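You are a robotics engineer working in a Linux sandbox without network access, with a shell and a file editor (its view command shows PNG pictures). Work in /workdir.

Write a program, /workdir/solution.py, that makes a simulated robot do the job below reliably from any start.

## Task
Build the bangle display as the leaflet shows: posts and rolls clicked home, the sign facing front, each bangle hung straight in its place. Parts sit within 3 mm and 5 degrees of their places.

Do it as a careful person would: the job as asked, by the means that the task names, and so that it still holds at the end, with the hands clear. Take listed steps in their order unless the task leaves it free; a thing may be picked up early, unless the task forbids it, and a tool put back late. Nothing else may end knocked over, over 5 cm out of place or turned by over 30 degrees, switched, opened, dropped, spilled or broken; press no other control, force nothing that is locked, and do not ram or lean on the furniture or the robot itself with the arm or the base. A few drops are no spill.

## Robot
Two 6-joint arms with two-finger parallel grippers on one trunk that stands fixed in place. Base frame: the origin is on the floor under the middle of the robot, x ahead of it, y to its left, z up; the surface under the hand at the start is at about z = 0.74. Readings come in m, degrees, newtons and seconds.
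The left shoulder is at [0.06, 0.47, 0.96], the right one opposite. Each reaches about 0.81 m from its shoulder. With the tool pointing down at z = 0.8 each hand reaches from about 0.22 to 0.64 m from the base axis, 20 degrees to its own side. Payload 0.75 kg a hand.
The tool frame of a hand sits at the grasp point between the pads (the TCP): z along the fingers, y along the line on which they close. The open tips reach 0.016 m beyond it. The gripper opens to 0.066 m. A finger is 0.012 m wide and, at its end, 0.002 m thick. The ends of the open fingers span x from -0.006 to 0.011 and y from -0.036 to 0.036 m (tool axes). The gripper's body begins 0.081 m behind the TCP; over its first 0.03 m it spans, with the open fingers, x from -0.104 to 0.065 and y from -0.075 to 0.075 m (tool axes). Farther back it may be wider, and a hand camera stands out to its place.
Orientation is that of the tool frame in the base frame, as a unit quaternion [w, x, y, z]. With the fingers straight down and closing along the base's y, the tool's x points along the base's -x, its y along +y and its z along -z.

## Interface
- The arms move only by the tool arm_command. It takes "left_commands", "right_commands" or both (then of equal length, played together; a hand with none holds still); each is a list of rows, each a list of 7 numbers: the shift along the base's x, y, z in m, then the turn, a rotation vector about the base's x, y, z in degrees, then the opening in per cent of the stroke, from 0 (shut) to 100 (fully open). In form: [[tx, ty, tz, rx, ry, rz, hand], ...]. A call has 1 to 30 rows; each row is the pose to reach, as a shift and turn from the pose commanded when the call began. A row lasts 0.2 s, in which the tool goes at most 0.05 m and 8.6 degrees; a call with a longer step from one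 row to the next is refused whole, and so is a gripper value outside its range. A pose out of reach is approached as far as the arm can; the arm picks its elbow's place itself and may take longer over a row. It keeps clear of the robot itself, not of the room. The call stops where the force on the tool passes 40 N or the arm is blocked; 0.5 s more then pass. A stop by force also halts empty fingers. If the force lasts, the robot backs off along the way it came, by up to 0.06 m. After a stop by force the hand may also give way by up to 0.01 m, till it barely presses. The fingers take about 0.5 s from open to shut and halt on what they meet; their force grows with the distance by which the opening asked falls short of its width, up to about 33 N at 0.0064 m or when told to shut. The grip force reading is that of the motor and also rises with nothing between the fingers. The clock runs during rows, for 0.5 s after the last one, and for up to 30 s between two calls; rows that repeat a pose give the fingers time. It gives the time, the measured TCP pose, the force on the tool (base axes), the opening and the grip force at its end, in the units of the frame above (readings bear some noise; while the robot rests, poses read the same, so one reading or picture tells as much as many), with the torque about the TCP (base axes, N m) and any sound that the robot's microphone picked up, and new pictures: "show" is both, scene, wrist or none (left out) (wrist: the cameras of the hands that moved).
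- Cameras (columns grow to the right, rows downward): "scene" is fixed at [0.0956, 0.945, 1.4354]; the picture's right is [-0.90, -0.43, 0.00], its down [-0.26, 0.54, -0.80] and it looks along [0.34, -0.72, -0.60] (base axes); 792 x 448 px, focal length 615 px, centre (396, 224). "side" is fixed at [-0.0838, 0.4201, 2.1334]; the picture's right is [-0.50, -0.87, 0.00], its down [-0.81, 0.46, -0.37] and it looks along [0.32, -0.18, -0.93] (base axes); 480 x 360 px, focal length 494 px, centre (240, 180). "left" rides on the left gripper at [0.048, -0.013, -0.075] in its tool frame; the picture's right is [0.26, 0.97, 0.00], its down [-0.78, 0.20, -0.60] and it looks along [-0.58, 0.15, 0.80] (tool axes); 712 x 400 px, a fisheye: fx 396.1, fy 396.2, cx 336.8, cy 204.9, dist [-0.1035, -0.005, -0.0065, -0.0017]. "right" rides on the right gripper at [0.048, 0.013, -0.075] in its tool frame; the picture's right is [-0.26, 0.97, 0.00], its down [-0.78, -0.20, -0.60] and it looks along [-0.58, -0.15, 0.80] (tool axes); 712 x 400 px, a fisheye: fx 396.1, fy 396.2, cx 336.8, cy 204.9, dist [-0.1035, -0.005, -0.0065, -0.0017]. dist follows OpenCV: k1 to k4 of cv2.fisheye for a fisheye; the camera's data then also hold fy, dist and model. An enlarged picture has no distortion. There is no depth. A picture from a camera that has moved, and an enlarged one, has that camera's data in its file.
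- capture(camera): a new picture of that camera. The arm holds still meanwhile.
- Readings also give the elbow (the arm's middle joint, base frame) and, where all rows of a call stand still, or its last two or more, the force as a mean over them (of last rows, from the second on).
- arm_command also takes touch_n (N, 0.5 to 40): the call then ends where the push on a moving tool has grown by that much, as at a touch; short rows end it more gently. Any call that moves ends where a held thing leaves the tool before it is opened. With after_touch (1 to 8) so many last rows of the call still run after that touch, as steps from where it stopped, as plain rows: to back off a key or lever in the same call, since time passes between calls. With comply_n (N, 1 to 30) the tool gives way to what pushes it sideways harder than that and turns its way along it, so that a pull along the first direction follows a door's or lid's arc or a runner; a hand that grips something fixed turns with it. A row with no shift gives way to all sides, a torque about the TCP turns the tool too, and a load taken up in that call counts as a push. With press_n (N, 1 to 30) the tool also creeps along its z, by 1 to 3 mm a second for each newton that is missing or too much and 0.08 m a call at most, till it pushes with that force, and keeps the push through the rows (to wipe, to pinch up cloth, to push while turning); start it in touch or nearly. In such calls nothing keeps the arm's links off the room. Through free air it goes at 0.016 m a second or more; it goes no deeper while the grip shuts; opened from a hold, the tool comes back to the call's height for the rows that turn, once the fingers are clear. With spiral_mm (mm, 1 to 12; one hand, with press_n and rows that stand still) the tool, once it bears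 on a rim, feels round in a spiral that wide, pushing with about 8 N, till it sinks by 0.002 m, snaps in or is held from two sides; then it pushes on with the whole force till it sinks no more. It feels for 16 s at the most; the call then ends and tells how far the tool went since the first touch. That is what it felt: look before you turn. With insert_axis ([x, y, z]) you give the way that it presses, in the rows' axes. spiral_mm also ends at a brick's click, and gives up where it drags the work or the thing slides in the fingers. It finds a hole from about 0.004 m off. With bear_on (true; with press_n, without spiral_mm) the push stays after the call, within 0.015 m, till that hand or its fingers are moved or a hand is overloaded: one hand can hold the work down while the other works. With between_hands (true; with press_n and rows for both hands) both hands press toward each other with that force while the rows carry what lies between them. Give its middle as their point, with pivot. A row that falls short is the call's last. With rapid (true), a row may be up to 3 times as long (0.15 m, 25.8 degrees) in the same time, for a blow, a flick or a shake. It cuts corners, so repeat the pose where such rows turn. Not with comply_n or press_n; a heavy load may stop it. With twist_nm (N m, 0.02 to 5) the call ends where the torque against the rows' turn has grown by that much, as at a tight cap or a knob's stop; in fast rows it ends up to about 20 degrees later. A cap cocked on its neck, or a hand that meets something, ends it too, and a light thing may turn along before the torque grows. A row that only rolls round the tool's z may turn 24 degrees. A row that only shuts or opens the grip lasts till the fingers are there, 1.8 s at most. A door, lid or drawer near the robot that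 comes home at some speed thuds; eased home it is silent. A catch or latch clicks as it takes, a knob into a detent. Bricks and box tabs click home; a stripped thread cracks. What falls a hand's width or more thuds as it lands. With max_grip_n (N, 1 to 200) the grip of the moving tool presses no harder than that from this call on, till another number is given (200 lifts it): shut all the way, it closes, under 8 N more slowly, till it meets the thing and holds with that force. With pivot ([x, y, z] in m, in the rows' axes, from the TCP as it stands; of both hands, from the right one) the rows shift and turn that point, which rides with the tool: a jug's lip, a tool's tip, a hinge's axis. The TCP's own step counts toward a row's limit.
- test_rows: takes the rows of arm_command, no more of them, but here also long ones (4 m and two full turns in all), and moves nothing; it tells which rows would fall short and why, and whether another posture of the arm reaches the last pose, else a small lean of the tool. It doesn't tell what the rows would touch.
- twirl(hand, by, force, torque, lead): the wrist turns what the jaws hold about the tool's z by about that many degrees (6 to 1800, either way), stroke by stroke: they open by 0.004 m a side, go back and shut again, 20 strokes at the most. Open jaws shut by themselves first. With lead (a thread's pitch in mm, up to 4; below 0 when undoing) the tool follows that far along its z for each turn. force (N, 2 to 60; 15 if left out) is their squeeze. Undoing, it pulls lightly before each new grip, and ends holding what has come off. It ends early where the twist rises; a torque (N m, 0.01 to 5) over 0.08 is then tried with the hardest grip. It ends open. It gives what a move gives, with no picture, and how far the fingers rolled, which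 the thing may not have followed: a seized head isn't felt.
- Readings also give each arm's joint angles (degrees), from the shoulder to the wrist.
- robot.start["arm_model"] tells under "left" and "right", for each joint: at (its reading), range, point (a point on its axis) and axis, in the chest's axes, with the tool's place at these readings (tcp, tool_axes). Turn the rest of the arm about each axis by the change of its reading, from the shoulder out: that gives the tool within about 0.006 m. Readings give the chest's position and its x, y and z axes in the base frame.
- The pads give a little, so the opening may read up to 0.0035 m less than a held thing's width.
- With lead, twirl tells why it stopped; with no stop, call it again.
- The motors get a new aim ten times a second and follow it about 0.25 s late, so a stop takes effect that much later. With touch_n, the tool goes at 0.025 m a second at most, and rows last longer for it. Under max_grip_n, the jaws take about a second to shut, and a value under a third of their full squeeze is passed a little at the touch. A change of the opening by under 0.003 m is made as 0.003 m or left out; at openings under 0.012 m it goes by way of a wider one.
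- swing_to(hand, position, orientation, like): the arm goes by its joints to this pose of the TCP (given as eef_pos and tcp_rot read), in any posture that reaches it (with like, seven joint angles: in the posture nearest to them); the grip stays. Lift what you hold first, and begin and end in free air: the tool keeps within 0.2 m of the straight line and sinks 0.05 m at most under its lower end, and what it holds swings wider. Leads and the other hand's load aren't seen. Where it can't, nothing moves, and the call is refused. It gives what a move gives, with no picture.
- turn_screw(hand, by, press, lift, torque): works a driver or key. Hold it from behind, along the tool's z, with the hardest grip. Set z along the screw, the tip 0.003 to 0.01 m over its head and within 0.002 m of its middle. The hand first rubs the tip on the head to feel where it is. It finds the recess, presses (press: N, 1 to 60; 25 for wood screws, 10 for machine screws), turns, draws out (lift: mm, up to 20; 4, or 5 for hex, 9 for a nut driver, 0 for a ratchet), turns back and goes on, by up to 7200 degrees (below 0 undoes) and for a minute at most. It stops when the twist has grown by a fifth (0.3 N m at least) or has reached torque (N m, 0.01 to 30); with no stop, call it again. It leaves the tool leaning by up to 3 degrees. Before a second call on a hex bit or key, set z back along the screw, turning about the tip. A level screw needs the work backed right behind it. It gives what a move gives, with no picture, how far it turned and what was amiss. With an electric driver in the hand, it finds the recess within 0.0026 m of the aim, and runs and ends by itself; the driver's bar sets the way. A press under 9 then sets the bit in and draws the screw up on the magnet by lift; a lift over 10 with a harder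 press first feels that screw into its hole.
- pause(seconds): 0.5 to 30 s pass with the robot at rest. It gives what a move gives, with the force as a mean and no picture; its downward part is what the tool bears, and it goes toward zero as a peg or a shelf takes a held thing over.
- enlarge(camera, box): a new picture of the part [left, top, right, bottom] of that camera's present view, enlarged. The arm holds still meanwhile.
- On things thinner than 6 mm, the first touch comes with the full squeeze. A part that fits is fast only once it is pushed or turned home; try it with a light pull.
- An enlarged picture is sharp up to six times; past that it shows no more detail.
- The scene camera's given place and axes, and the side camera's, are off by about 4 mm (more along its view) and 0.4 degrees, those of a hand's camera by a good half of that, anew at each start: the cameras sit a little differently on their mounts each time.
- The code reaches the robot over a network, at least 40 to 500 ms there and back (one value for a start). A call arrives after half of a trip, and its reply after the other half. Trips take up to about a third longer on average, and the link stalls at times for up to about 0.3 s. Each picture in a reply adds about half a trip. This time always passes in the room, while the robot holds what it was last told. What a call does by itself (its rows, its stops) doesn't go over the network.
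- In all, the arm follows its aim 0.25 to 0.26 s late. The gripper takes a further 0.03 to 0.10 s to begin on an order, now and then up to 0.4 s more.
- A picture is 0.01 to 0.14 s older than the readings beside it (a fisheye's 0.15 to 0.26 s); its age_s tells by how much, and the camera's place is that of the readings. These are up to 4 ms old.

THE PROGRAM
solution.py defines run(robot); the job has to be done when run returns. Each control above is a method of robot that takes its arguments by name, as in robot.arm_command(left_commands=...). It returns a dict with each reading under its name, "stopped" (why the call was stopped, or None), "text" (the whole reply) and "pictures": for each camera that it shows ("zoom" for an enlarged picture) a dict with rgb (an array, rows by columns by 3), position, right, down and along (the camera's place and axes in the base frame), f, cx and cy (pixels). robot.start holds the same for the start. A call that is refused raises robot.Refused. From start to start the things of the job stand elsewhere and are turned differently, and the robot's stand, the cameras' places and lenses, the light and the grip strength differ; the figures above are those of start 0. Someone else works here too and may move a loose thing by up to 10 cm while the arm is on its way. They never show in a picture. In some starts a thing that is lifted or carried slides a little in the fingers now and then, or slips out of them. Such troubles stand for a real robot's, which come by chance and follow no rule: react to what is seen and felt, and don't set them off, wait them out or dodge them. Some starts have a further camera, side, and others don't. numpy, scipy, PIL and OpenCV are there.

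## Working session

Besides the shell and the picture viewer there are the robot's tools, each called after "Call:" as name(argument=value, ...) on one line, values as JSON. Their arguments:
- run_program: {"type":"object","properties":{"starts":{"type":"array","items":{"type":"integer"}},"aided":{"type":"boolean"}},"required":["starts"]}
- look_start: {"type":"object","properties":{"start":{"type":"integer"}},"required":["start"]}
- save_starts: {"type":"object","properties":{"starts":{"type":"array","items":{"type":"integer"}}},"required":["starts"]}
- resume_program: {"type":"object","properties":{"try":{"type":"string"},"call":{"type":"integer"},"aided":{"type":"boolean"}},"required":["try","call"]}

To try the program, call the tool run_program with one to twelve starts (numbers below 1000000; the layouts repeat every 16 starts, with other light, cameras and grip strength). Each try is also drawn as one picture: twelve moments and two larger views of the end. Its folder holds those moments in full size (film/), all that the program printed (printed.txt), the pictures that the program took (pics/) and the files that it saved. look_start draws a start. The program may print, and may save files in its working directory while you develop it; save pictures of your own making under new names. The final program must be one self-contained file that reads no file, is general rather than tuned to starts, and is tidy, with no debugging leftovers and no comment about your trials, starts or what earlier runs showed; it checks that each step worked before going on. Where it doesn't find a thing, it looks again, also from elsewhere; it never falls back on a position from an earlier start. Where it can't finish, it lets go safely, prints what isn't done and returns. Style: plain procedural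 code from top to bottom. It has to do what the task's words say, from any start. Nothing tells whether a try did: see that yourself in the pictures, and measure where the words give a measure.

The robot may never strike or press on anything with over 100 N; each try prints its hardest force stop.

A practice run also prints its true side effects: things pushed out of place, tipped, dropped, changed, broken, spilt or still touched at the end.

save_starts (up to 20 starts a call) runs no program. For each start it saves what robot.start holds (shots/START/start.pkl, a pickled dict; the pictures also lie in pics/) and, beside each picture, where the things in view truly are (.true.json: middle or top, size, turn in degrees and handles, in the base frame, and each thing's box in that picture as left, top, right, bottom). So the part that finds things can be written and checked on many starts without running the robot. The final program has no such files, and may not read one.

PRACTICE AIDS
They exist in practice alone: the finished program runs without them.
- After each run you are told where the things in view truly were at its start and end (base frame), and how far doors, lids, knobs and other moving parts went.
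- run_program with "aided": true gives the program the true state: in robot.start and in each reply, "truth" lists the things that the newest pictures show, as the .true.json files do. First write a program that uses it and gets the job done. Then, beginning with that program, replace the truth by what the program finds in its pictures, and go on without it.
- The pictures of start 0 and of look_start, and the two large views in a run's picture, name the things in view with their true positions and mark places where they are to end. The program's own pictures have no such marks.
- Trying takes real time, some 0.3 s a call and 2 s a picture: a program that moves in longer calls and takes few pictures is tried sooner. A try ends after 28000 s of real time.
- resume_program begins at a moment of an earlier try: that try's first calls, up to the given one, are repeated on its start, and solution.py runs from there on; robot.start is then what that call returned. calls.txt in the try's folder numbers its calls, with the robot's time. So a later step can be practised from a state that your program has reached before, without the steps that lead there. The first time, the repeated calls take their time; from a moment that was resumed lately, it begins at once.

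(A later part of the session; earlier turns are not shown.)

```bash
cd /workdir && cat src/f_find.py
```

```text
# ---------------------------------------------------------------- looking

def camera(hand, q=None):
    return tool(hand, q) @ ARM[hand]["mount"]


def camera_pose(picture):
    R = np.column_stack([picture["right"], picture["down"], picture["along"]])
    return pose(Rotation.from_matrix(R).as_matrix(), picture["position"])


def dress(picture, hand):
    """Adds to a hand camera's picture its pose, its colour layers and what hides the room in it."""
    picture = dict(picture, hand=hand, q=ARM[hand]["q"], T=camera(hand), screens=arm_things(OTHER[hand]))
    STATE[hand, "table"] = prepare(picture, STATE.get((hand, "table")))
    picture["free"] = unhidden(picture, hand_things(tool(hand), ARM[hand]["width"])[1:], 0.02)
    if "dist" in picture:
        rows, columns = np.indices(picture["free"].shape)
        picture["free"][np.hypot(columns - picture["cx"], rows - picture["cy"]) > 0.9 * picture["f"]] = 0
        if ARM[hand]["width"] > OPEN - 0.003:
            STATE[hand, "lens"] = dict(picture, T=pose())
    return picture


def look(robot, hand, points=None):
    """A picture from the hand's camera: whole, or enlarged round the points."""
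    if points is None:
        return dress(robot.capture(camera=hand)["pictures"][hand], hand)
    lens = STATE[hand, "lens"]
    pixels, size = project(lens, carry(inverse(camera(hand)), points)), np.array(lens["free"].shape[::-1])
    half = np.clip(np.ptp(pixels, axis=0).max() / 2 + 35, 90, size[1] / 2)
    middle = np.clip((pixels.min(0) + pixels.max(0)) / 2, half, size - half)
    reply = robot.enlarge(camera=hand, box=[int(v) for v in (*(middle - half), *(middle + half))])
    return dress(reply["pictures"]["zoom"], hand)


def fit_mount(hand, picture):
    """Corrects the camera's place on the hand by the fingertips in its picture; returns the doubt that is left."""
    arm = ARM[hand]
    picture = dict(dress(picture, hand), T=arm["mount"], screens=[], free=np.ones(picture["rgb"].shape[:2], np.float32))
    tips = [(FINGERS[side][:1], shift(0, side * arm["width"] / 2, 0)) for side in (-1, 1)]
    motion, share, _ = fit([picture], tips, [], spread(0.003, 0.2 * DEG), arm["mount"][:3, 3])
    if share < 0.4:
        return 0.003
    arm["mount"] = inverse(motion) @ arm["mount"]
    return 0.0008


def loose(*left_out):
    return [(SHAPES[name], T) for name, T in PLACES.items() if name not in BUILT and name not in left_out]


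def error_levers(hand, q):
    """How the camera's pose against the plinth follows from the errors of both arms and of the plinth's pose."""
    T = camera(hand, q)
    eye, H, k = T[:3, 3], np.zeros((6, 39)), 18 * (hand == "right")
    H[:, k:k + 6] = levers(hand, q, eye)
    H[:, k + 6:k + 12] = np.eye(6)
    H[:3, k + 9:k + 12] = np.cross(np.eye(3), eye - SHOULDER[hand]).T
    H[:3, k + 12:k + 15] = H[3:, k + 15:k + 18] = T[:3, :3]
    H[:, 36:] = -np.eye(6)[:, [0, 1, 5]]
    H[:3, 38] = -np.cross(Z, eye - PLACES["plinth"][:3, 3])
    return H, H[:, k:k + 6] @ np.diag(PLAY ** 2) @ H[:, k:k + 6].T + spread(0.0006, 0.1 * DEG)


def sighting(picture, group, slack):
    """Fits the group to a picture whose pose is as unsure as the calibration and that slack make it."""
    H, noise = error_levers(picture["hand"], picture["q"])
    return fit([picture], group, loose(), H @ STATE["doubt"] @ H.T + noise + slack, picture["T"][:3, 3])


def anchor(picture):
    """Takes the picture's true pose from the display that it shows, and improves the calibration by it."""
    hand, group = picture["hand"], [(SHAPES[name], PLACES[name]) for name in BUILT]
    picture["T"] = camera(hand, picture["q"])
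    marks = np.concatenate([carry(PLACES[name], marks_of(name)) for name in BUILT])
    if sample(picture["free"], project(picture, marks)).sum() < 3.5:
        return False
    for slack in (spread(0.001, 0.2 * DEG), spread(0.006, 1.2 * DEG)):
        motion, share, left = sighting(picture, group, slack)
        if share > 0.55:
            break
    else:
        return False
    H, noise = error_levers(hand, picture["q"])
    noise = noise + 3 * left
    miss = twist_between(picture["T"], inverse(motion) @ picture["T"])
    if miss @ np.linalg.solve(H @ STATE["doubt"] @ H.T + noise, miss) > 40:
        STATE["doubt"][36:, 36:] += np.diag([0.005, 0.005, 2 * DEG]) ** 2
    gain = STATE["doubt"] @ H.T @ np.linalg.inv(H @ STATE["doubt"] @ H.T + noise)
    STATE["doubt"] = STATE["doubt"] - gain @ H @ STATE["doubt"]
    errors = gain @ miss
    for (each, arm), error in zip(ARM.items(), errors[:36].reshape(2, 18)):
        arm["offsets"] = arm["offsets"] + error[:6]
        arm["base"] = twisted(arm["base"], error[6:12], SHOULDER[each])
        arm["mount"] = arm["mount"] @ pose(turn(error[15:]), error[12:15])
        if arm["held"]:
            PLACES[arm["held"]] = tool(each) @ inverse(arm["grasp"])
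    nudge = twisted(pose(), np.r_[errors[36:38], 0, 0, 0, errors[38]], PLACES["plinth"][:3, 3])
    for name in BUILT:
        PLACES[name] = nudge @ PLACES[name]
    picture["T"] = nudge @ inverse(motion) @ picture["T"]
    return True


def marks_of(name):
    """Some points spread over a thing, in its own frame."""
    beads = BEADS[name][:, :3]
    if name == "plinth":
        return np.array([(x, y, 25) for x in (-68, -20, 45, 68) for y in (-83, 0, 83)]) * MM
    if name == "sign":
        return np.array([(x, y, z) for x in (-7, 0) for y in (-38, -13, 13, 38) for z in (2, 20, 38)]) * MM
    return beads[np.linspace(0, len(beads) - 1, min(len(beads), 16)).astype(int)]


def view_point(hand, names, before):
    """Cost and posture from which the hand's camera sees the things best, from another side than before."""
    marks = [carry(PLACES[name], marks_of(name)) for name in names]
    middle = 0.65 * marks[0].mean(0) + 0.35 * marks[-1].mean(0)
    count, lens = 5000, STATE[hand, "lens"]
    ways = about(2, RANDOM.uniform(0, 2 * np.pi, count)) @ about(1, RANDOM.uniform(12, 72, count) * DEG) @ Z
    spots = np.c_[RANDOM.uniform(-0.15, 0.15, count) + 0.03 * SIDE[hand], RANDOM.uniform(-0.22, 0.05, count), np.ones(count)]
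    R = axes(RANDOM.normal(size=(count, 3)), -ways) @ np.swapaxes(axes(Y, spots), 1, 2)
    eyes = pose(R, middle + ways * RANDOM.uniform(0.19, 0.33, (count, 1)))
    q = np.r_[postures(hand, eyes @ inverse(ARM[hand]["mount"])).reshape(-1, 6), ARM[hand]["q"][None]]
    eyes = np.r_[np.repeat(eyes, 2, 0), camera(hand)[None]]
    ways, far = unit(eyes[:, :3, 3] - middle), np.linalg.norm(eyes[:, :3, 3] - middle, axis=1)
    travel = np.linalg.norm((q - ARM[hand]["q"]) * TRAVEL, axis=1)
    cost = 0.4 * strain(q) + 1.2 * np.nan_to_num(travel) + 0.3 * (travel > 0) + 7 * far + 9 * (far > 0.36)
    cost += 1.5 * ramp(ways[:, 2], 0.8, 1) + 1.5 * ramp(-ways[:, 2], -0.5, -0.3)
    for picture in before:
        cost += 5 * ramp(abs(ways @ unit(picture["T"][:3, 3] - middle)), 0.3, 0.95)
    live = np.argsort(cost)[:np.isfinite(cost).sum()]
    things = room() + arm_things(OTHER[hand])
    for ahead in STATE["lane"] if ARM[OTHER[hand]]["held"] else []:
        things += arm_things(OTHER[hand], ahead)
    live = live[np.minimum(*arm_clearance(hand, q[live], OPEN, things)) > 0.026][:400]
    if not len(live):
        return np.inf, None
    for name, points, weight in zip(names, marks, (9, 4)):
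        inside = sample(lens["free"], project(lens, carry(inverse(eyes[live]), points))) > 0.5
        hiding = room(name) + arm_things(OTHER[hand]) + ([(SHAPES[name], PLACES[name])] if name == "sign" else [])
        seen = in_sight(np.repeat(eyes[live, :3, 3], len(points), 0), np.tile(points, (len(live), 1)), hiding,
                        -0.0062 if name == "sign" else 0.0).reshape(inside.shape)
        cost[live] += weight * (1 - (seen & inside).mean(1))
        if name == "sign":
            cost[live] += 3 * ramp(-abs(ways[live] @ PLACES[name][:3, 0]), -0.5, -0.2)
    best = live[cost[live].argmin()]
    return cost[best], q[best]


def close_look(robot, hands, names, before):
    """Brings the best placed of the hands to a good view of the things and takes an enlarged picture."""
    _, q, hand = min((view_point(hand, names, before) + (hand,) for hand in hands), key=score)
    if q is None:
        raise Setback(f"no view of the {names[0]}")
    if abs(q - ARM[hand]["q"]).max() > 0 or ARM[hand]["opening"] < OPEN:
        go(robot, hand, q, OPEN)
    return look(robot, hand, np.concatenate([carry(PLACES[name], marks_of(name)) for name in names]))


# ---------------------------------------------------------------- finding things

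AREA = np.array([(0.17, -0.65), (0.92, 0.75)])    # the corners of the table's part in which things are sought
AKIN = {"cream": "marble", "marble": "cream", "wood": "orange", "orange": "wood", "purple": "pink", "pink": "purple"}


def corners_of(name):
    return np.concatenate([shape["centre"] + shape["half"] * [(i, j, k) for i in (-1, 1) for j in (-1, 1) for k in (-1, 1)]
                           for shape in SHAPES[name] if shape["kind"] != "hole"])


def middle_of(name):
    return (corners_of(name).min(0) + corners_of(name).max(0)) / 2


def rests(name):
    """The ways in which a thing can rest on a flat top, centred over the origin."""
    side, edge = about(1, 90 * DEG), about(0, 90 * DEG)
    turns = {"bangle": [edge], "post": [side, edge], "roll": [np.eye(3), side], "sign": [np.eye(3), side]}
    for R in turns.get(kind_of(name), [np.eye(3)]):
        corners = corners_of(name) @ R.T
        low, high = corners.min(0), corners.max(0)
        yield pose(R, -np.r_[(low + high)[:2] / 2, low[2]]), high - low


def probes(name, rest):
    """Points within a thing, and which of them lie in its main shape."""
    if name == "leaflet":
        points = [(-0.096 + 0.5 * z, y, z) for y in np.linspace(-0.2, 0.2, 7) for z in (0.008, 0.05, 0.12, 0.2)]
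        return np.array(points), np.ones(len(points), bool)
    sets = []
    for shape in SHAPES[name]:
        if shape["kind"] != "hole":
            points = beads_in([shape])[:, :3]
            sets.append(points[::len(points) // 20 + 1])
        if shape["kind"] == "solid":
            rim = np.unique(np.r_[shape["a"], shape["b"]], axis=0)
            rim = rim[::len(rim) // 12 + 1]
            sets[-1] = np.r_[sets[-1], rim - (rim - shape["centre"]) / shape["half"] * 0.002]
    points = np.concatenate(sets)
    return carry(rest, points), np.arange(len(points)) < len(sets[0])


def surround(name, size):
    """Pairs of points (low, high) just beside a thing that rests on the table."""
    if name == "leaflet":
        beside = [(-0.11, y, 0) for y in np.linspace(-0.2, 0.2, 8)]
        return np.array([beside + [(x, y, 0) for x in (-0.1, -0.08, -0.06) for y in (-0.225, 0.225)]] * 2)
    if kind_of(name) == "bangle":
        beside = np.concatenate([about(2, np.arange(n) * 2 * np.pi / n) @ X * r for r, n in ((0.02, 6), (0.047, 14))])
    else:
        (a, b), run = size[:2] / 2 + 0.006, np.linspace(-0.7, 0.7, 5)
        beside = np.array([p for s in (-1, 1) for t in run for p in ((s * a, t * b, 0), (t * a, s * b, 0))])
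    return np.array([beside, beside + size[2] * Z])


def likeness(name, views, within, beside, T):
    """How well the thing's colours, and the table beside it, fit at each pose in the views (picture, free pixels)."""
    own, (points, main) = SHAPES[name][0]["colour"], within
    sums = np.zeros((4, len(T)))
    for picture, free in views:
        pixels = project(picture, carry(T, points))
        seen, like = sample(free, pixels), sample(layer(picture, own), pixels)
        like[:, ~main] = np.maximum(0.6 * like, sample(layer(picture, "wood"), pixels))[:, ~main]
        sums[:2] += [(seen * like).mean(1), seen.mean(1)]
        if len(beside):
            low, high = (project(picture, carry(T, level)) for level in beside)
            seen = np.minimum(sample(free, low), sample(free, high))
            odd = np.minimum(*(np.maximum(sample(layer(picture, own), p), 0.5 - 0.5 * sample(layer(picture, "table"), p))
                               for p in (low, high)))
            sums[2:] += [(seen * odd).mean(1), seen.mean(1)]
    if len(beside):
        return sums[0] / (sums[1] + 0.15) - (sums[2] + 0.04) / (sums[3] + 0.15)
    return sums[0] / (sums[1] + 0.5) - ramp(-carry(T, points)[..., 2].min(1), 0.002 - TABLE, 0.02 - TABLE)


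def views_for(name, pictures):
    """Each picture with the pixels that tell about the thing: no other thing covers them, or none of its colour."""
    own = SHAPES[name][0]["colour"]
    others = [(SHAPES[other], T) for other, T in PLACES.items() if other not in (name, "leaflet")]
    alike = [([shape for shape in shapes if shape.get("colour") in (own, AKIN.get(own))], T) for shapes, T in others]
    alike += [(STAND, pose())] + [(SHAPES[other], PLACES[other]) for other in {"leaflet"} & set(PLACES) - {name}]
    return [(picture, picture["free"] * unhidden(picture, alike + picture["screens"], 0.006)
             * np.maximum(unhidden(picture, others, 0.006), layer(picture, own))) for picture in pictures]


def evolve(merit_of, T, step, rounds):
    """The best merit and pose that a random search finds from these poses on."""
    for shrink in np.geomspace(1, 0.08, rounds):
        best = T[np.argsort(-merit_of(T))[:30]]
        many, twists = np.repeat(best, 16, 0), RANDOM.normal(size=(480, 6)) * step * shrink
        T = np.r_[best, pose(turn(twists[:, 3:]) @ many[:, :3, :3], many[:, :3, 3] + twists[:, :3])]
    merit = merit_of(T)
    return merit.max(), T[merit.argmax()]


def colour_votes(name, views, spots):
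    """For each spot, in how many of the views it shows the thing's colour, and in how many it shows at all."""
    votes = np.zeros((2, len(spots)))
    for picture, free in views:
        pixels = project(picture, spots.reshape(-1, 300, 3))
        seen = sample(free, pixels).ravel() > 0.5
        votes += [seen & (sample(layer(picture, SHAPES[name][0]["colour"]), pixels).ravel() > 0.5), seen]
    return votes


def tries_at(seeds, points, R):
    """Poses with these turns that lay one of the points on one of the seeds."""
    inner = points[RANDOM.integers(len(points), size=len(R))]
    return pose(R, seeds[RANDOM.integers(len(seeds), size=len(R))] - (R @ inner[..., None])[..., 0])


def search(name, pictures):
    """For each way of resting on the table, the likeness and pose at which the pictures show the thing; the best first."""
    views, found = views_for(name, pictures), []
    spots = RANDOM.uniform((*AREA[0], TABLE + 0.008), (*AREA[1], TABLE + 0.008), (90000, 3))
    seeds = spots[colour_votes(name, views, spots)[0] > 0]
    for rest, size in rests(name) if len(seeds) > 2 else []:
        within, beside = probes(name, rest), surround(name, size)
        T = tries_at(seeds, within[0], about(2, RANDOM.uniform(0, 2 * np.pi, 2500)))
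        T[:, 2, 3] = TABLE
        step = np.array([size[:2].max() / 12, size[:2].max() / 12, 0, 0, 0, 0.15])
        merit, T = evolve(lambda T: likeness(name, views, within, beside, T), T, step, 6)
        found.append((merit, T @ rest))
    return sorted((each for each in found if each[0] > 0.3), key=lambda each: -each[0])


def search_freely(name, pictures):
    """The same for a thing that may lie, lean or hang in any way; this takes views from two sides."""
    views, rest = views_for(name, pictures), shift(*-middle_of(name))
    spots = np.r_[RANDOM.uniform((*AREA[0], TABLE), (*AREA[1], TABLE + 0.04), (150000, 3)),
                  RANDOM.uniform((-0.14, -0.16, 0), (0.14, 0.16, 0.24), (150000, 3)) + PLACES["plinth"][:3, 3]]
    shown, seen = colour_votes(name, views, spots)
    seeds, within = spots[(shown > 1) & (shown > 0.6 * seen)], probes(name, rest)
    if len(seeds) < 3:
        return []
    step = np.repeat([0.006, 0.2], 3)
    found = [evolve(lambda T: likeness(name, views, within, [], T), tries_at(seeds, within[0], random_turns(3000)), step, 14)
             for _ in range(3)]
    return sorted(((merit, T @ rest) for merit, T in found if merit > 0.35), key=lambda each: -each[0])


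def reversals(name, T):
    """The poses with nearly the same outline as this one."""
    lines = {"plinth": [Z], "post": [X], "sign": [X, Y, Z]}.get(kind_of(name), [])
    return [T] + [T @ twisted(pose(), np.r_[0, 0, 0, line * np.pi], middle_of(name)) for line in lines]


def lettering(picture, T):
    """How well the sign's face toward the camera agrees with this pose: letters high on its front, a blank back."""
    facing = -unit(picture["T"][:3, 3] - carry(T, 0.02 * Z)) @ T[:3, 0]
    bands = []
    for heights in (range(23, 33), range(7, 17)):
        points = carry(T, np.array([(-6.1 * np.sign(facing), y, z) for y in range(-32, 33) for z in heights]) * MM)
        pixels = project(picture, points)
        seen = in_sight(picture["T"][:3, 3], points, room("sign") + picture["screens"], 0.002)
        seen &= sample(picture["free"], pixels).ravel() > 0.5
        light = sample(picture["lab"], pixels)[seen, 0, 0]
        bands.append(np.mean(light > np.percentile(light, 25) + 12) if seen.sum() > 100 else 0)
    if abs(facing) < 0.15:
        return 0.0
    return bands[0] - bands[1] if facing > 0 else 0.1 - max(bands)


def agreement(name, pictures, T):
    """The share of the thing's points in sight that show its colour."""
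    shape = SHAPES[name][0]
    points, votes = carry(T, beads_in([shape])[:, :3]), []
    for picture in pictures:
        pixels = project(picture, points)
        seen = in_sight(picture["T"][:3, 3], points, room(name) + picture["screens"], 0.001)
        seen &= sample(picture["free"], pixels).ravel() > 0.5
        like = cv2.dilate(layer(picture, "pale" if shape["colour"] == "wood" else shape["colour"], 0.2), np.ones((5, 5)))
        votes += list(sample(like, pixels).ravel()[seen])
    return np.mean(votes) if len(votes) > 2 else 0.0


def refine(name, pictures, T, doubt):
    """The share of the thing's outline that the pictures show near this pose, and its pose there."""
    middle = carry(T, BEADS[name][:, :3].mean(0))
    motion, share, _ = fit(pictures, [(SHAPES[name], T)], room(name), doubt, middle)
    return share * ramp(agreement(name, pictures, motion @ T), 0.3, 0.7), motion @ T


def refine_widely(name, pictures, T, doubt):
    """The same, with a wider search where the first one shows little."""
    found = [refine(name, pictures, T, doubt)]
    for wider in (4, 12):
        if max(found, key=score)[0] < 0.75:
            found.append(refine(name, pictures, refine(name, pictures, T, doubt * wider)[1], doubt))
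    return max(found, key=score)


def right_way(name, pictures, T):
    """Of the poses with this outline, the one that the pictures bear out, and whether they leave no doubt."""
    poses, votes = reversals(name, T), []
    if len(poses) == 1:
        return T, True
    for U in poses:
        fits = [(picture, *refine(name, [picture], U, spread(0.002, DEG))) for picture in pictures]
        votes.append(sum(lettering(picture, V) + 0.03 * V[2, 2] if name == "sign" else share for picture, share, V in fits))
    return poses[np.argmax(votes)], np.diff(np.sort(votes))[-1] > 0.045


def flat(metres, radians):
    """The doubt in the pose of a thing that rests on a flat top."""
    return np.diag([metres, metres, 0.002, DEG, DEG, radians]) ** 2


def look_round(robot):
    """Pictures from high over the table, each aimed at what has been seen least."""
    pictures = []
    for hand, side in SIDE.items():
        park(robot, OTHER[hand])
        spots = np.array([(x, side * y, TABLE) for x in np.linspace(0.21, 0.8, 12) for y in np.linspace(-0.16, 0.52, 12)])
        wanted = 1.3 - ramp(spots[:, 0], 0.5, 0.8)
        for _ in range(4):
            x, y, heading, lean = RANDOM.uniform((0.24, 0, -120, -35), (0.52, 0.45, 120, 20), (500, 4)).T
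            q = postures(hand, pose(about(2, heading * DEG) @ about(1, np.pi - lean * DEG), np.c_[x, side * y, 0 * x + 1.07]))
            q = q[strain(q) < 1.2]
            gap, height = arm_clearance(hand, q, OPEN, room() + arm_things(OTHER[hand]))
            q, lens = q[(gap > 0.028) & (height > 0.29)], STATE[hand, "lens"]
            local = carry(inverse(camera(hand, q)), spots)
            sees = sample(lens["free"], project(lens, local)) * ramp(-np.linalg.norm(local, axis=2), -0.8, -0.5)
            best = np.argmax(sees @ wanted / wanted.sum() - 0.12 * np.linalg.norm((q - ARM[hand]["q"]) * TRAVEL, axis=1))
            go(robot, hand, q[best], OPEN)
            pictures.append(look(robot, hand))
            wanted *= 1 - 0.75 * sees[best]
    return pictures


def find_plinth(pictures):
    """Finds the plinth by its outline and sockets, and moves all that is built on it along."""
    before = {name: PLACES.pop(name) for name in BUILT if name in PLACES}
    choices = []
    for picture in pictures:
        for _, T in search("plinth", [picture]):
            for PLACES["plinth"] in reversals("plinth", T):
                motion, share, _ = sighting(picture, [(SHAPES["plinth"], PLACES["plinth"])], spread(0.004, DEG))
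                choices.append((share, PLACES.pop("plinth"), picture))
    PLACES.update(before)
    share, T, picture = max(choices, key=score, default=(0, None, None))
    if share < (0.5 if before else 0.7):
        return False
    if before:
        T = min(reversals("plinth", T), key=lambda U: apart(U, before["plinth"])[1])
    PLACES.update({name: T @ inverse(before["plinth"]) @ place for name, place in before.items()}, plinth=T)
    STATE["doubt"][36:, 36:] += np.diag([0.02, 0.02, 5 * DEG]) ** 2
    return anchor(picture)


def place_pictures(pictures):
    """Calibrates on the pictures that show the display, and tells whether some do."""
    anchored = sum(anchor(picture) for picture in pictures) if "plinth" in PLACES else 0
    for picture in pictures:
        picture["T"] = camera(picture["hand"], picture["q"])
    return anchored > 1


def find_missing(pictures, freely):
    for name in SHAPES:
        if name not in PLACES:
            found = search(name, pictures)
            if freely and name in STEPS and max(found, key=score, default=[0])[0] < 0.5:
                found = search_freely(name, pictures) + found
            for _, T in found[:1]:
                PLACES[name] = T


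def survey(robot):
    """Finds the plinth, calibrates both arms on it, and finds all else that is not where it was."""
    for _ in range(3):
        pictures = look_round(robot)
        if place_pictures(pictures) or find_plinth(pictures) and place_pictures(pictures):
            for name in [name for name in STEPS if name in PLACES and name not in BUILT]:
                if agreement(name, pictures, PLACES[name]) < 0.4:
                    del PLACES[name]
            find_missing(pictures, STATE["part"] is not None)
            if len(PLACES) == len(SHAPES):
                return
    if "plinth" not in PLACES:
        raise Setback("the plinth is not to be found")


def height_of(name, T):
    """How far a part's lowest point is over the table."""
    return (carry(T, BEADS[name][:, :3])[:, 2] - BEADS[name][:, 3]).min() - TABLE


def locate(robot, name):
    """Finds out exactly how a loose part lies, looking again from elsewhere until that is beyond doubt."""
    pictures = []
    for _ in range(5):
        if name not in PLACES:
            break
        picture = close_look(robot, SIDE, [name], pictures[-2:])
        pictures.append(picture)
        anchor(picture)
        fits = [refine(name, [picture], T, flat(0.004, 3 * DEG)) for _, T in search(name, [picture])]
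        if len(pictures) > 1 and max(fits, key=score, default=[0])[0] < 0.8:
            fits += [refine_widely(name, pictures[-3:], T, spread(0.003, 4 * DEG))
                     for _, T in search_freely(name, pictures[-3:]) + [(0, PLACES[name])]]
        share, T = max(fits, key=score, default=(0, None))
        if share > 0.8 - 0.07 * len(pictures):
            T, sure = right_way(name, pictures[-3:], T)
            PLACES[name] = moved(T, -height_of(name, T) * Z) if height_of(name, T) < 0.007 else T
            whole = sample(picture["free"], project(picture, carry(T, marks_of(name)))).mean() > 0.7
            if sure and whole or len(pictures) > 2:
                return
        elif agreement(name, [picture], PLACES[name]) < 0.3:
            wider = search(name, [look(robot, picture["hand"])])
            if wider and wider[0][0] > 0.45:
                PLACES[name], pictures = wider[0][1], []
    PLACES.pop(name, None)
    raise Setback(f"the {name} is not to be found")


def swivelled(name, pictures):
    """The pose that the pictures bear out best if a held part has swivelled between the pads."""
    T = tool(holder_of(name))
    poses = [twisted(PLACES[name], np.r_[0, 0, 0, angle * DEG * T[:3, 1]], carry(T, (0.004, 0, 0.008)))
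             for angle in range(-104, 105, 8)]
    return max(poses, key=lambda U: agreement(name, pictures, U))


def observe(robot, name, hands, doubt):
    """Measures a part's pose against the display from two sides."""
    holder, pictures, anchored = holder_of(name), [], []
    for _ in range(5):
        picture = close_look(robot, hands, [name, STEPS[name][0]], pictures[-1:] if len(anchored) > 1 else pictures)
        pictures.append(picture)
        if anchor(picture):
            anchored.append((picture, inverse(PLACES["plinth"]) @ picture["T"], ARM[holder or "left"]["q"]))
        if len(anchored) < 2:
            continue
        steady = [dict(each, T=(tool(holder) @ inverse(tool(holder, q)) if holder else pose()) @ PLACES["plinth"] @ T)
                  for each, T, q in anchored]
        share, T = refine_widely(name, steady, PLACES[name], doubt)
        if holder and share < 0.6:
            share, T = refine_widely(name, steady, swivelled(name, steady), doubt)
        if share > 0.6:
            turned, sure = right_way(name, steady, T)
            PLACES[name] = turned if sure else T
            if holder:
                ARM[holder]["grasp"] = inverse(PLACES[name]) @ tool(holder)
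            return
    raise Setback(f"the {name} is not seen where it should be")
```

```bash
cd /workdir && cat src/g_job.py
```

```text
# ---------------------------------------------------------------- taking and passing parts

def close_on(robot, hand, name, grasp, width, doubt):
    """From the standoff: makes sure where the part is, goes in and grips it."""
    arm, other = ARM[hand], ARM[OTHER[hand]]
    share, T = refine_widely(name, [look(robot, hand)], PLACES[name], doubt)
    if share < 0.55:
        raise Setback(f"the {name} is not where it was")
    target = T @ grasp
    if other["held"]:
        seen = inverse(T) @ tool(OTHER[hand])
        if clearance(*hand_beads(grasp[None], width + 0.022), hand_things(seen, other["width"]))[0] < -0.002:
            other["grasp"] = seen
            raise Setback(f"the {name} has shifted in the fingers")
    glide(robot, hand, backed(target, 0.025), opening=width + 0.022)
    ease(robot, hand, target, target[:3, 2], 0.0014, 0.007)
    grip(robot, hand, 0)
    if not width - 0.005 < arm["width"] < width + 0.0025:
        raise Setback(f"the grip missed the {name}")
    arm.update(held=name, grasp=grasp)
    other["held"] = None


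def let_go(robot, hand):
    """Opens the fingers a little and draws them back."""
    arm = ARM[hand]
    arm["held"] = None
    grip(robot, hand, arm["width"] + 0.016)
    glide(robot, hand, backed(tool(hand), STANDOFF), 0.005)


def take_out(robot, hand, offsets):
    start = tool(hand)
    for offset in offsets:
        glide(robot, hand, moved(start, offset))


def touch(robot, name, choice):
    """Sets the shut fingertips just over a chosen spot on a part; returns hand, grasp, posture and both ends of the stroke."""
    if not np.isfinite(choice[0]):
        raise Setback(f"no hand reaches the {name}")
    _, hand, start, end, grasp, q = choice
    park(robot, OTHER[hand])
    go(robot, hand, q, OPEN)
    share, T = refine_widely(name, [look(robot, hand)], PLACES[name], spread(0.002, DEG))
    if share < 0.55:
        raise Setback(f"the {name} is not where it was")
    start, end = T @ inverse(PLACES[name]) @ [start, end]
    grip(robot, hand, 0)
    return hand, grasp, ease(robot, hand, moved(start, 0.004 * Z), -Z, 0.0012, grasp=grasp), start, end


def drag(robot, name):
    """Slides a part that no grasp reaches over the table, bearing on it with the shut fingertips."""
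    hand, grasp, q, start, end = touch(robot, name, choose_drag(name))
    poses = [moved(between(start, end, share), -0.001 * Z) for share in np.r_[0, 0, np.linspace(0, 1, 16)]]
    bear(robot, hand, q, poses, 2.5, grasp)
    take_out(robot, hand, [0.035 * Z])
    PLACES[name] = moved(PLACES[name], 0.6 * (end - start)[:3, 3])
    park(robot, hand)


def pick(robot, name):
    for _ in range(3):
        choice = choose_pick(name)
        if choice:
            break
        drag(robot, name)
        locate(robot, name)
    else:
        raise Setback(f"no grasp reaches the {name}")
    hand, grasp, width, q = choice
    offsets = way_out(name)
    park(robot, OTHER[hand])
    go(robot, hand, q, OPEN)
    close_on(robot, hand, name, grasp, width, flat(0.003, 2 * DEG))
    take_out(robot, hand, offsets)


def pass_on(robot, name, grasp, width, ours, theirs):
    giver = holder_of(name)
    taker = OTHER[giver]
    park(robot, taker)
    go(robot, giver, ours)
    go(robot, taker, posture(taker, backed(PLACES[name] @ grasp, STANDOFF), theirs), OPEN)
    close_on(robot, taker, name, grasp, width, spread(0.003, 3 * DEG))
    let_go(robot, giver)
    park(robot, giver)


def set_down(robot, name):
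    hand = holder_of(name)
    park(robot, OTHER[hand])
    T, q = choose_rest(name, hand)
    go(robot, hand, q)
    try:
        hover(robot, hand, T, 0.002, 0.008)
    finally:
        let_go(robot, hand)


# ---------------------------------------------------------------- putting parts in their places

def hover(robot, hand, T, within, short=0.0):
    """Brings the held part to a pose from above."""
    return ease(robot, hand, T, -Z, within, short, ARM[hand]["grasp"])


def bear(robot, hand, q, poses, forces, grasp):
    """Takes the part in that grasp along the poses, pressing it down with the forces."""
    path = [q]
    for T in poses:
        path.append(posture(hand, T @ grasp, path[-1]))
    forces = np.broadcast_to(forces, len(poses))
    pushes = [pressing(hand, p, T[:3, 3], -force * Z) for p, T, force in zip(path[1:], poses, forces)]
    play(robot, hand, [aim + push for aim, push in zip(led(hand, path)[1:], pushes + pushes[-1:])])
    return path[-1]


def press(robot, hand, q, T, grasp, most, snaps):
    """Presses down at a pose, harder and harder, until there are more snaps or the fingers slide; then eases off."""
    for force in np.arange(4, most + 1, 2):
        if STATE["snaps"] > snaps or (tool(hand) @ inverse(grasp))[2, 3] < T[2, 3] - 0.005:
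            break
        bear(robot, hand, q, [T] * 2, [force - 1, force], grasp)
    bear(robot, hand, q, [T] * 3, [force / 2, force / 4, 0], grasp)


def height_over_seat(name):
    return PLACES[name][2, 3] - seat(name)[2, 3]


def sight_in(robot, hand, name, T):
    """Holds the part at a pose against its seat, by what the other hand's camera sees."""
    for _ in range(4):
        hover(robot, hand, seat(name) @ T, 0.002)
        observe(robot, name, [OTHER[hand]], spread(0.003, 2.5 * DEG))
        miss = twist_between(PLACES[name], seat(name) @ T)
        metres, radians = np.linalg.norm(miss[:3] * [1, 1, 0.4]), np.linalg.norm(miss[3:])
        if radians > 20 * DEG:
            raise Setback(f"the {name} sits askew in the fingers")
        if metres < 0.005 and radians < 3 * DEG:
            return


def slot_sign(robot, hand):
    """Leads the sign in by one corner: against the slot's back, then against its end, then upright and down."""
    side = 1 if (tool(hand)[:3, 2] @ seat("sign")[:3, 1]) < 0 else -1
    sight_in(robot, hand, "sign", leaning(side, -2.5, -4, 28, 6, 7))
    stages = [(-2.5, -4, 17, 6, 7), (-2.5, -4, 12, 6, 7), (1.5, -4, 11, 6, 7), (1.2, -4, 9, 0, 7), (0, 1.5, 8, 0, 6),
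              (0, 0.5, 5, 0, 0), (0, 0, 0, 0, 0)]
    q, grasp = hover(robot, hand, seat("sign") @ leaning(side, *stages[0]), 0.0009), ARM[hand]["grasp"]
    poses = [seat("sign") @ leaning(side, *stage)
             for a, b in zip(stages, stages[1:]) for stage in np.linspace(a, b, 8)[1:]]
    q = bear(robot, hand, q, poses, 2, grasp)
    if height_over_seat("sign") > 0.005:
        raise Setback("the sign does not go in")
    bear(robot, hand, q, [seat("sign")] * 5, [4, 6, 6, 3, 0], grasp)


def push_on(robot, hand, name):
    """Sets a post in its socket or a roll on its post, sighting anew where it meets the rim, and presses it home."""
    depth, snaps = 0.014 if kind_of(name) == "post" else 0.010, STATE["snaps"]
    sight_in(robot, hand, name, lead_in(name)[0])
    for _ in range(5):
        sight_in(robot, hand, name, shift(0, 0, depth + 0.012))
        q, grasp = hover(robot, hand, seat(name) @ shift(0, 0, depth + 0.003), 0.0008), ARM[hand]["grasp"]
        lane = [seat(name) @ shift(0, 0, z) for z in np.r_[np.linspace(0.002, -0.007, 7) + depth, np.linspace(depth - 0.008, 0, 5)]]
        q = bear(robot, hand, q, lane[:7], 1, grasp)
        if height_over_seat(name) < 0.74 * depth:
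            q = bear(robot, hand, q, lane[7:], 2, grasp)
            if height_over_seat(name) < 0.0065:
                return press(robot, hand, q, seat(name), grasp, 20, snaps)
        take_out(robot, hand, [0.012 * Z])
    raise Setback(f"the {name} does not go in")


def press_home(robot, name):
    """Presses a part that stands in its place home, with the shut fingertips on its top."""
    top, snaps = carry(PLACES[name], corners_of(name)[:, 2].max() * Z), STATE["snaps"]
    hand, grasp, q, T, _ = touch(robot, name, choose_touch(name, top[None], np.zeros(1), np.zeros(3)))
    q = bear(robot, hand, q, [moved(T, z * Z) for z in np.linspace(0.003, -0.002, 4)], 1, grasp)
    press(robot, hand, q, moved(T, -0.002 * Z), grasp, 26, snaps)
    take_out(robot, hand, [0.035 * Z])
    park(robot, hand)


def hang(robot, hand, name):
    """Threads a bangle on its roll and lowers it till it all but rests there."""
    way = lead_in(name)
    sight_in(robot, hand, name, way[0])
    glide(robot, hand, seat(name) @ way[0] @ ARM[hand]["grasp"], 0.006)
    glide(robot, hand, seat(name) @ way[2] @ ARM[hand]["grasp"], 0.006)
    sight_in(robot, hand, name, shift(0, 0, 0.006))
    hover(robot, hand, seat(name), 0.0008, 0.003)


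def put(robot, name):
    """Takes the held part to its place and lets it go; a grasp that will not do is changed, hand to hand or on the table."""
    for changes in range(4):
        hand = holder_of(name)
        arm = ARM[hand]
        cost, turns, q = rate(hand, name, seat(name), arm["grasp"][None], np.array([arm["width"]]), True)
        if cost[0] < PASSING + 4 * changes + 2:
            break
        passing = choose_pass(name, hand)
        if passing:
            pass_on(robot, name, *passing)
        else:
            set_down(robot, name)
            locate(robot, name)
            pick(robot, name)
    else:
        raise Setback(f"the {name} cannot be brought to its place")
    arm["grasp"], STATE["lane"] = turns[0] @ arm["grasp"], q[0]
    park(robot, OTHER[hand])
    go(robot, hand, q[0, 0])
    if name == "sign":
        slot_sign(robot, hand)
    elif kind_of(name) == "bangle":
        hang(robot, hand, name)
    else:
        push_on(robot, hand, name)
    let_go(robot, hand)
    park(robot, hand)
    PLACES[name] = seat(name)


# ---------------------------------------------------------------- the job

def sits(name, metres, degrees):
    """Whether a part is that close to its seat."""
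    T, S = PLACES[name], seat(name)
    if kind_of(name) == "bangle":
        gap = np.linalg.norm(T[:3, 3] - S[:3, 3]), np.arccos(min(abs(T[:3, 1] @ S[:3, 1]), 1))
    else:
        gap = min((apart(T @ each, S) for each in likenesses(name)), key=lambda gap: gap[1])
    return gap[0] < metres and gap[1] < degrees * DEG


def is_home(name):
    """Whether as many fits have snapped as there are up to this part."""
    return name in FITS and STATE["snaps"] > FITS.index(name)


def press_all_home(robot, last):
    """Presses on the tops of the posts and rolls up to that one, as long as a snap is missing."""
    fits = FITS[:FITS.index(last) + 1]
    for name in fits[::-1]:
        if not is_home(last) and name not in [STEPS[each][0] for each in fits]:
            press_home(robot, name)
    if not is_home(last):
        raise Setback("a fit has not snapped home")


def build_in(robot, name):
    """Does whatever is left to do for a part, and checks how it sits."""
    limits = np.array((0.006, 8) if name in FITS else (0.0022, 3.5))
    if not holder_of(name) and not is_home(name):
        locate(robot, name)
        if not sits(name, *0.7 * limits):
            pick(robot, name)
    if holder_of(name):
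        put(robot, name)
    if is_home(name):
        PLACES[name] = seat(name)
    observe(robot, name, SIDE, spread(0.002, 2 * DEG))
    if not sits(name, *limits):
        raise Setback(f"the {name} sits badly")
    if name in FITS and not is_home(name):
        press_all_home(robot, name)
        observe(robot, name, SIDE, spread(0.002, 2 * DEG))
    BUILT.append(name)


def check_all(robot):
    """Looks once more at the parts that only rest in their places, and takes one that is off from those built."""
    press_all_home(robot, FITS[-1])
    for name in [name for name in STEPS if name not in FITS and name != BUILT[-1]]:
        BUILT.remove(name)
        STATE["part"] = name
        observe(robot, name, SIDE, spread(0.002, 2 * DEG))
        if not sits(name, 0.0026, 4.2):
            raise Setback(f"the {name} has shifted")
        BUILT.append(name)


def free_hands(robot, keep):
    """Takes both hands out into free air and parks the empty ones; a part is laid down unless it is to be kept."""
    for hand in sorted(SIDE, key=lambda hand: ARM[hand]["held"] is not None):
        arm = ARM[hand]
        name = arm["held"]
        things = room(name) + arm_things(OTHER[hand])
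        cramped = min(arm_clearance(hand, arm["q"][None], arm["width"], things, name and (name, arm["grasp"]))) < 0.012
        try:
            if name and not is_home(name):
                take_out(robot, hand, way_out(name) if cramped else [])
            elif cramped or name:
                let_go(robot, hand)
        except Setback as setback:
            print(f"Setback: {setback}.")
        if arm["held"] and not keep:
            set_down(robot, name)
        if not arm["held"]:
            park(robot, hand)


def begin(robot):
    for store in (ARM, PLACES, STATE):
        store.clear()
    BUILT[:] = ["plinth"]
    STATE.update(part=None, misses=0, snaps=0)
    for hand in SIDE:
        mount = inverse(read_tool(robot.start, hand)) @ camera_pose(robot.start["pictures"][hand])
        ARM[hand] = dict(offsets=np.zeros(6), base=pose(), mount=mount, trim=np.zeros(6), way=np.zeros(6),
                         opening=OPEN, held=None, grasp=None, adrift=True)
    note(robot.start)
    doubts = []
    for hand, arm in ARM.items():
        arm["aim"] = arm["q"] - sag(hand, arm["q"])
        doubts += [DEG, 3 * DEG, 0.008, 0.4 * DEG, fit_mount(hand, robot.start["pictures"][hand]), 0.3 * DEG]
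        dress(robot.start["pictures"][hand], hand)
    STATE["doubt"] = np.diag(np.repeat(doubts + [0], 3) ** 2)


def build(robot, troubled):
    """Goes through the steps in their order; after a setback it frees the hands, looks round and tries again."""
    for _ in range(25):
        try:
            if troubled:
                free_hands(robot, STATE["misses"] % 2 == 1)
                if not any(arm["held"] for arm in ARM.values()):
                    survey(robot)
            for name in STEPS:
                if name not in BUILT:
                    STATE.update(part=name, misses=STATE["misses"] * (STATE["part"] == name))
                    build_in(robot, name)
            check_all(robot)
            return
        except Setback as setback:
            print(f"Setback: {setback}.")
            STATE["misses"], troubled = STATE["misses"] + 1, True
            if STATE["misses"] > 9:
                return


def run(robot):
    begin(robot)
    build(robot, True)
    for _ in range(3):
        try:
            free_hands(robot, False)
            break
        except Setback as setback:
            print(f"Setback: {setback}.")
    undone = [name for name in STEPS if name not in BUILT]
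    print("Not done: " + ", ".join(undone) + "." if undone else "The display is built.")
```

```bash
cd /workdir && ls -d */ | tr '\n' ' '; ls runs 2>/dev/null | tail -15; cat dev/hooks.py; cat dev/lg; cat dev/res; cat dev/ed.py
```

```text
dev/ pics/ runs/ shots/ src/ start0/ 014_start98
015_start98
016_start98
017_start114
017_start117
017_start118
017_start119
017_start121
017_start122
017_start123
017_start124
017_start125
017_start126
017_start127
017_start128


# ---- development hooks (not part of the final file)
import pickle, time, traceback, functools, os, copy
np.set_printoptions(suppress=True, linewidth=220, precision=2)
DEV = dict(n=0, log=[], t=0.0, truth={}, pic=0, fits=[], shots=[], depth=0)
def dlog(*a): DEV['log'].append(f"{DEV['n']:3d} " + ' ' * DEV['depth'] + ' '.join(map(str, a)))
def tw(A, B):
    t = twist_between(A, B); return f"{t[:3]*1e3}mm {t[3:]/DEG}deg"
class Spy:
    def __init__(s, robot): s.r = robot; s.start = robot.start; s.Refused = robot.Refused
    def __getattr__(s, name):
        def f(**kw):
            r = getattr(s.r, name)(**kw); DEV['n'] += 1
            for t in r.get('truth') or []: DEV['truth'][t['name']] = t
            if 'time_s' in r: DEV['t'] = r['time_s']; DEV['fits'].append((DEV['n'], name, kw, {k: v for k, v in r.items() if k not in ('pictures', 'text')}, {h: {k: copy.copy(v) for k, v in a.items()} for h, a in ARM.items()}))
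            extra = [l for l in r['text'].split('\n') if not l.startswith(('left', 'right', 'time_s', 'chest', 'stops so')) and name not in ('capture', 'enlarge') and l.strip()]
            if extra or r.get('stopped'): dlog('   >>', name, (r.get('stopped') or '')[:110], [e for e in extra if not e.startswith('stopped')])
            return r
        return f
def wrap(name, after=None, before=None):
    f = globals()[name]
    @functools.wraps(f)
    def g(*a, **k):
        if before: before(*a, **k)
        r = f(*a, **k)
        if after: after(r, *a, **k)
        return r
    globals()[name] = g
def section(name):
    f = globals()[name]
    def g(*a, **k):
        dlog(name, *[x for x in a if isinstance(x, str)], f"t={DEV['t']:.0f}"); DEV['depth'] += 1
        try: return f(*a, **k)
        except Setback as e:
            if not getattr(e, 'told', 0): dlog('SETBACK', e); e.told = 1
            raise
        finally: DEV['depth'] -= 1
    globals()[name] = g
def overlay(tag, pictures, group, others):
    ims = []
    for c in pictures:
        im = c['rgb'].copy(); im[c['free'] < .5] = im[c['free'] < .5] // 2 + 20
        for g, col in (([(SHAPES[n], PLACES[n]) for n in BUILT if n in PLACES], (0, 255, 255)), (group, (255, 0, 0))):
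            f = edge_profiles(c, g, others + c['screens'] if g is group else group + c['screens'], 2) if g else None
            if f:
                for u in f[1]: cv2.circle(im, (int(round(u[0])), int(round(u[1]))), 1, col, -1)
        ims.append(cv2.copyMakeBorder(im, 0, 712 - im.shape[0], 0, 712 - im.shape[1], 0) if len(pictures) > 1 else im)
    DEV['pic'] += 1; fn = f"o{DEV['n']:03d}_{DEV['pic']:03d}_{tag.replace(' ', '_')}.jpg"
    cv2.imwrite(fn, np.hstack(ims)[..., ::-1], [1, 85]); return fn
def a_refine(r, name, pictures, T, doubt):
    if DEV.get('quiet'): return
    dlog('refine', name, len(pictures), f'{r[0]:.2f}', tw(T, r[1]), overlay(name, pictures, [(SHAPES[name], r[1])], room(name))[:8])
def b_anchor(p): DEV['share'] = 0; DEV['a'] = (camera(p['hand'], p['q']), PLACES['plinth'])
def a_sighting(r, *a): DEV['share'] = r[1]
def a_anchor(r, p):
    if DEV['share'] > 0 and (not r or np.linalg.norm(twist_between(DEV['a'][0], p['T'])[:3]) > .004 or DEV['share'] < .7): dlog('anchor', p['hand'], r, f"{DEV['share']:.2f}", tw(DEV['a'][0], p['T']), '' if r else overlay('anchor', [p], [], [])[:8])
def state(hand):
    a = ARM[hand]; n = a['held']
    return (f"part-seat {tw(seat(n), PLACES[n])} " if n else '') + f"F{a['force']} w{a['width']*1e3:.1f}"
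def a_bear(r, robot, hand, q, poses, forces, grasp): dlog('bear', np.ravel(forces)[-1], len(poses), state(hand) if ARM[hand]['held'] else tw(poses[-1], tool(hand) @ inverse(grasp)) + state(hand))
def b_ease(*a, **k): DEV['e0'] = DEV['n']
def a_ease(r, robot, hand, T, way, within, short=0, grasp=pose()): dlog('ease', DEV['n'] - DEV['e0'], tw(T, tool(hand) @ inverse(grasp)), 'trim', ARM[hand]['trim'] / DEG)
def a_grip(r, robot, hand, o): dlog('grip', hand, f'{o*1e3:.0f} -> {ARM[hand]["width"]*1e3:.1f}', DEV['fits'][-1][3][hand + '_grip_force']) if o < .06 else 0
def a_pick(r, name):
    if not r: return
    T = PLACES[name] @ r[1]; dlog('choice', r[0], 'z', T[:3, 2], 'y', T[:3, 1], 'at', (r[1][:3, 3] * 1e3).round(), (r[3] / DEG).round())
def a_go(r, robot, hand, goal, opening=None):
    e = (ARM[hand]['q'] - goal) / DEG
    if abs(e).max() > 2.5: dlog('go off', hand, e, (goal / DEG).round())
def a_swing(r, robot, hand, q): dlog('swing', hand)
def a_observe(r, robot, name, *a):
    t = DEV['truth'].get({'sign': 'name sign'}.get(name, name))
    dlog('observed', name, tw(seat(name), PLACES[name]), 'truth', t and (t['centre'], t['yaw'], t['tilt']))
def a_survey(r, robot):
    for n, T in PLACES.items():
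        if STATE['part'] not in (None, n): continue
        t = DEV['truth'].get({'sign': 'name sign', 'plinth': 'marble plinth'}.get(n, n)); c = carry(T, (corners_of(n).min(0) + corners_of(n).max(0)) / 2)
        dlog('found', n, (c * 1e3).round(), t and ((c - t['centre']) * 1e3).round())
    for h, a in ARM.items() if STATE['part'] is None else []: dlog(h, a['offsets'] / DEG, tw(pose(p=SHOULDER[h]), a['base'] @ pose(p=SHOULDER[h])))
def slim(v): return {j: (w.astype(np.uint8) if j == 'free' else w) for j, w in v.items() if j not in ('lab', 'tone', 'layers', 'screens', 'rgb')} if isinstance(v, dict) and 'rgb' in v else v
def snapshot(*a, **k):
    import gzip
    pickle.dump((DEV['n'], ARM, PLACES, BUILT, {k: slim(v) for k, v in STATE.items()}), gzip.open(f"state{DEV['n']:03d}.pkl", 'wb', 1))
def restore(f):
    import gzip
    try: n, A, P, B, S = pickle.load(gzip.open(f))
    except OSError: n, A, P, B, S = pickle.load(open(f, 'rb'))
    DEV['n'] = n
    for d, e in ((ARM, A), (PLACES, P), (STATE, S)): d.clear(); d.update(e)
    BUILT[:] = B
    for k, v in dict(part=None, snaps=len(set(B) & set(FITS))).items(): STATE.setdefault(k, v)
    for v in STATE.values():
        if isinstance(v, dict) and 'free' in v: v['free'] = v['free'].astype(np.float32)
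def a_look(r, robot, hand, points=None):
    import gzip
    pickle.dump((dict(slim(r), rgb=r['rgb']), ARM, PLACES, BUILT, {k: v for k, v in STATE.items() if not (isinstance(v, dict) and 'free' in v)}), gzip.open(f"look{DEV['n']:03d}.pkl", 'wb', 1)); DEV['last'] = r
def b_locate(robot, name): pass
def a_locate(r, robot, name):
    DEV['quiet'] = 0; T = PLACES[name]; t = DEV['truth'].get({'sign': 'name sign'}.get(name, name)); c = carry(T, (corners_of(name).min(0) + corners_of(name).max(0)) / 2)
    dlog('located', name, (c * 1e3).round(), 'err', t and ((c - t['centre']) * 1e3).round(), 'z', T[:3, 2], overlay(name, [DEV['last']], [(SHAPES[name], T)], room(name))[:8])
wrap('look', a_look); wrap('locate', a_locate, b_locate)
wrap('refine_widely', a_refine); wrap('sighting', a_sighting); wrap('anchor', a_anchor, b_anchor); wrap('bear', a_bear)
wrap('ease', a_ease, b_ease); wrap('grip', a_grip); wrap('choose_pick', a_pick); wrap('go', a_go); wrap('swing', a_swing); wrap('observe', a_observe); wrap('survey', a_survey)
for _n in ('build_in', 'pick', 'put', 'pass_on', 'push_on', 'slot_sign', 'hang', 'free_hands', 'check_all', 'press_home', 'drag'): wrap(_n, None, snapshot)
for _n in ('survey', 'build_in', 'locate', 'pick', 'pass_on', 'put', 'let_go', 'free_hands', 'press_home', 'set_down', 'check_all', 'drag'):
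    if _n in globals(): section(_n)
_run = run
def run(robot):
    t0 = time.time()
    try: (globals().get('experiment') or _run)(Spy(robot))
    except Exception: dlog(' | '.join(l.strip() for l in traceback.format_exc().split('\n') if (l.startswith('  File') and not l.endswith(' g')) or not l.startswith(' ')).replace('File "solution.py", line ', ''))
    finally:
        dlog(f"end t={DEV['t']:.0f} real {time.time()-t0:.0f} cpu {time.process_time():.0f}", BUILT); pickle.dump(DEV['fits'], open('replies.pkl', 'wb')); open('log.txt', 'w').write('\n'.join(DEV['log']) + '\n')
#!/bin/bash
# dev/lg RUN_START FROM TO [grep -v pattern]
awk -v a=$2 -v b=$3 '$1>=a && $1<=b' /workdir/runs/$1*/log.txt | grep -Ev "${4:-zzzz}" | sed 's/  */ /g; s/\[ /[/g; s/ \]/]/g' | cut -c1-${W:-170}
#!/bin/bash
# dev/res RUN CALL 'python body'
cd /workdir
f=$(ls -d runs/$1*/state$(printf %03d $2).pkl)
printf "def experiment(robot):\n    restore('/workdir/$f')\n" > /tmp/exp.py
echo "$3" | sed 's/^/    /' >> /tmp/exp.py
dev/mk /tmp/exp.py; dirname $f
def sub(p,a,b,n=1):
    p=p if '/' in p else __import__('glob').glob(f'/workdir/src/{p}*')[0]
    s=open(p).read(); assert a in s,(p,a[:60]); open(p,'w').write(s.replace(a,b) if n==0 else s.replace(a,b,n))
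def cut(p,a,b,new):
    p=p if '/' in p else __import__('glob').glob(f'/workdir/src/{p}*')[0]
    s=open(p).read(); i=s.index(a); j=s.index(b,i) if b else len(s); open(p,'w').write(s[:i]+new+s[j:])
```

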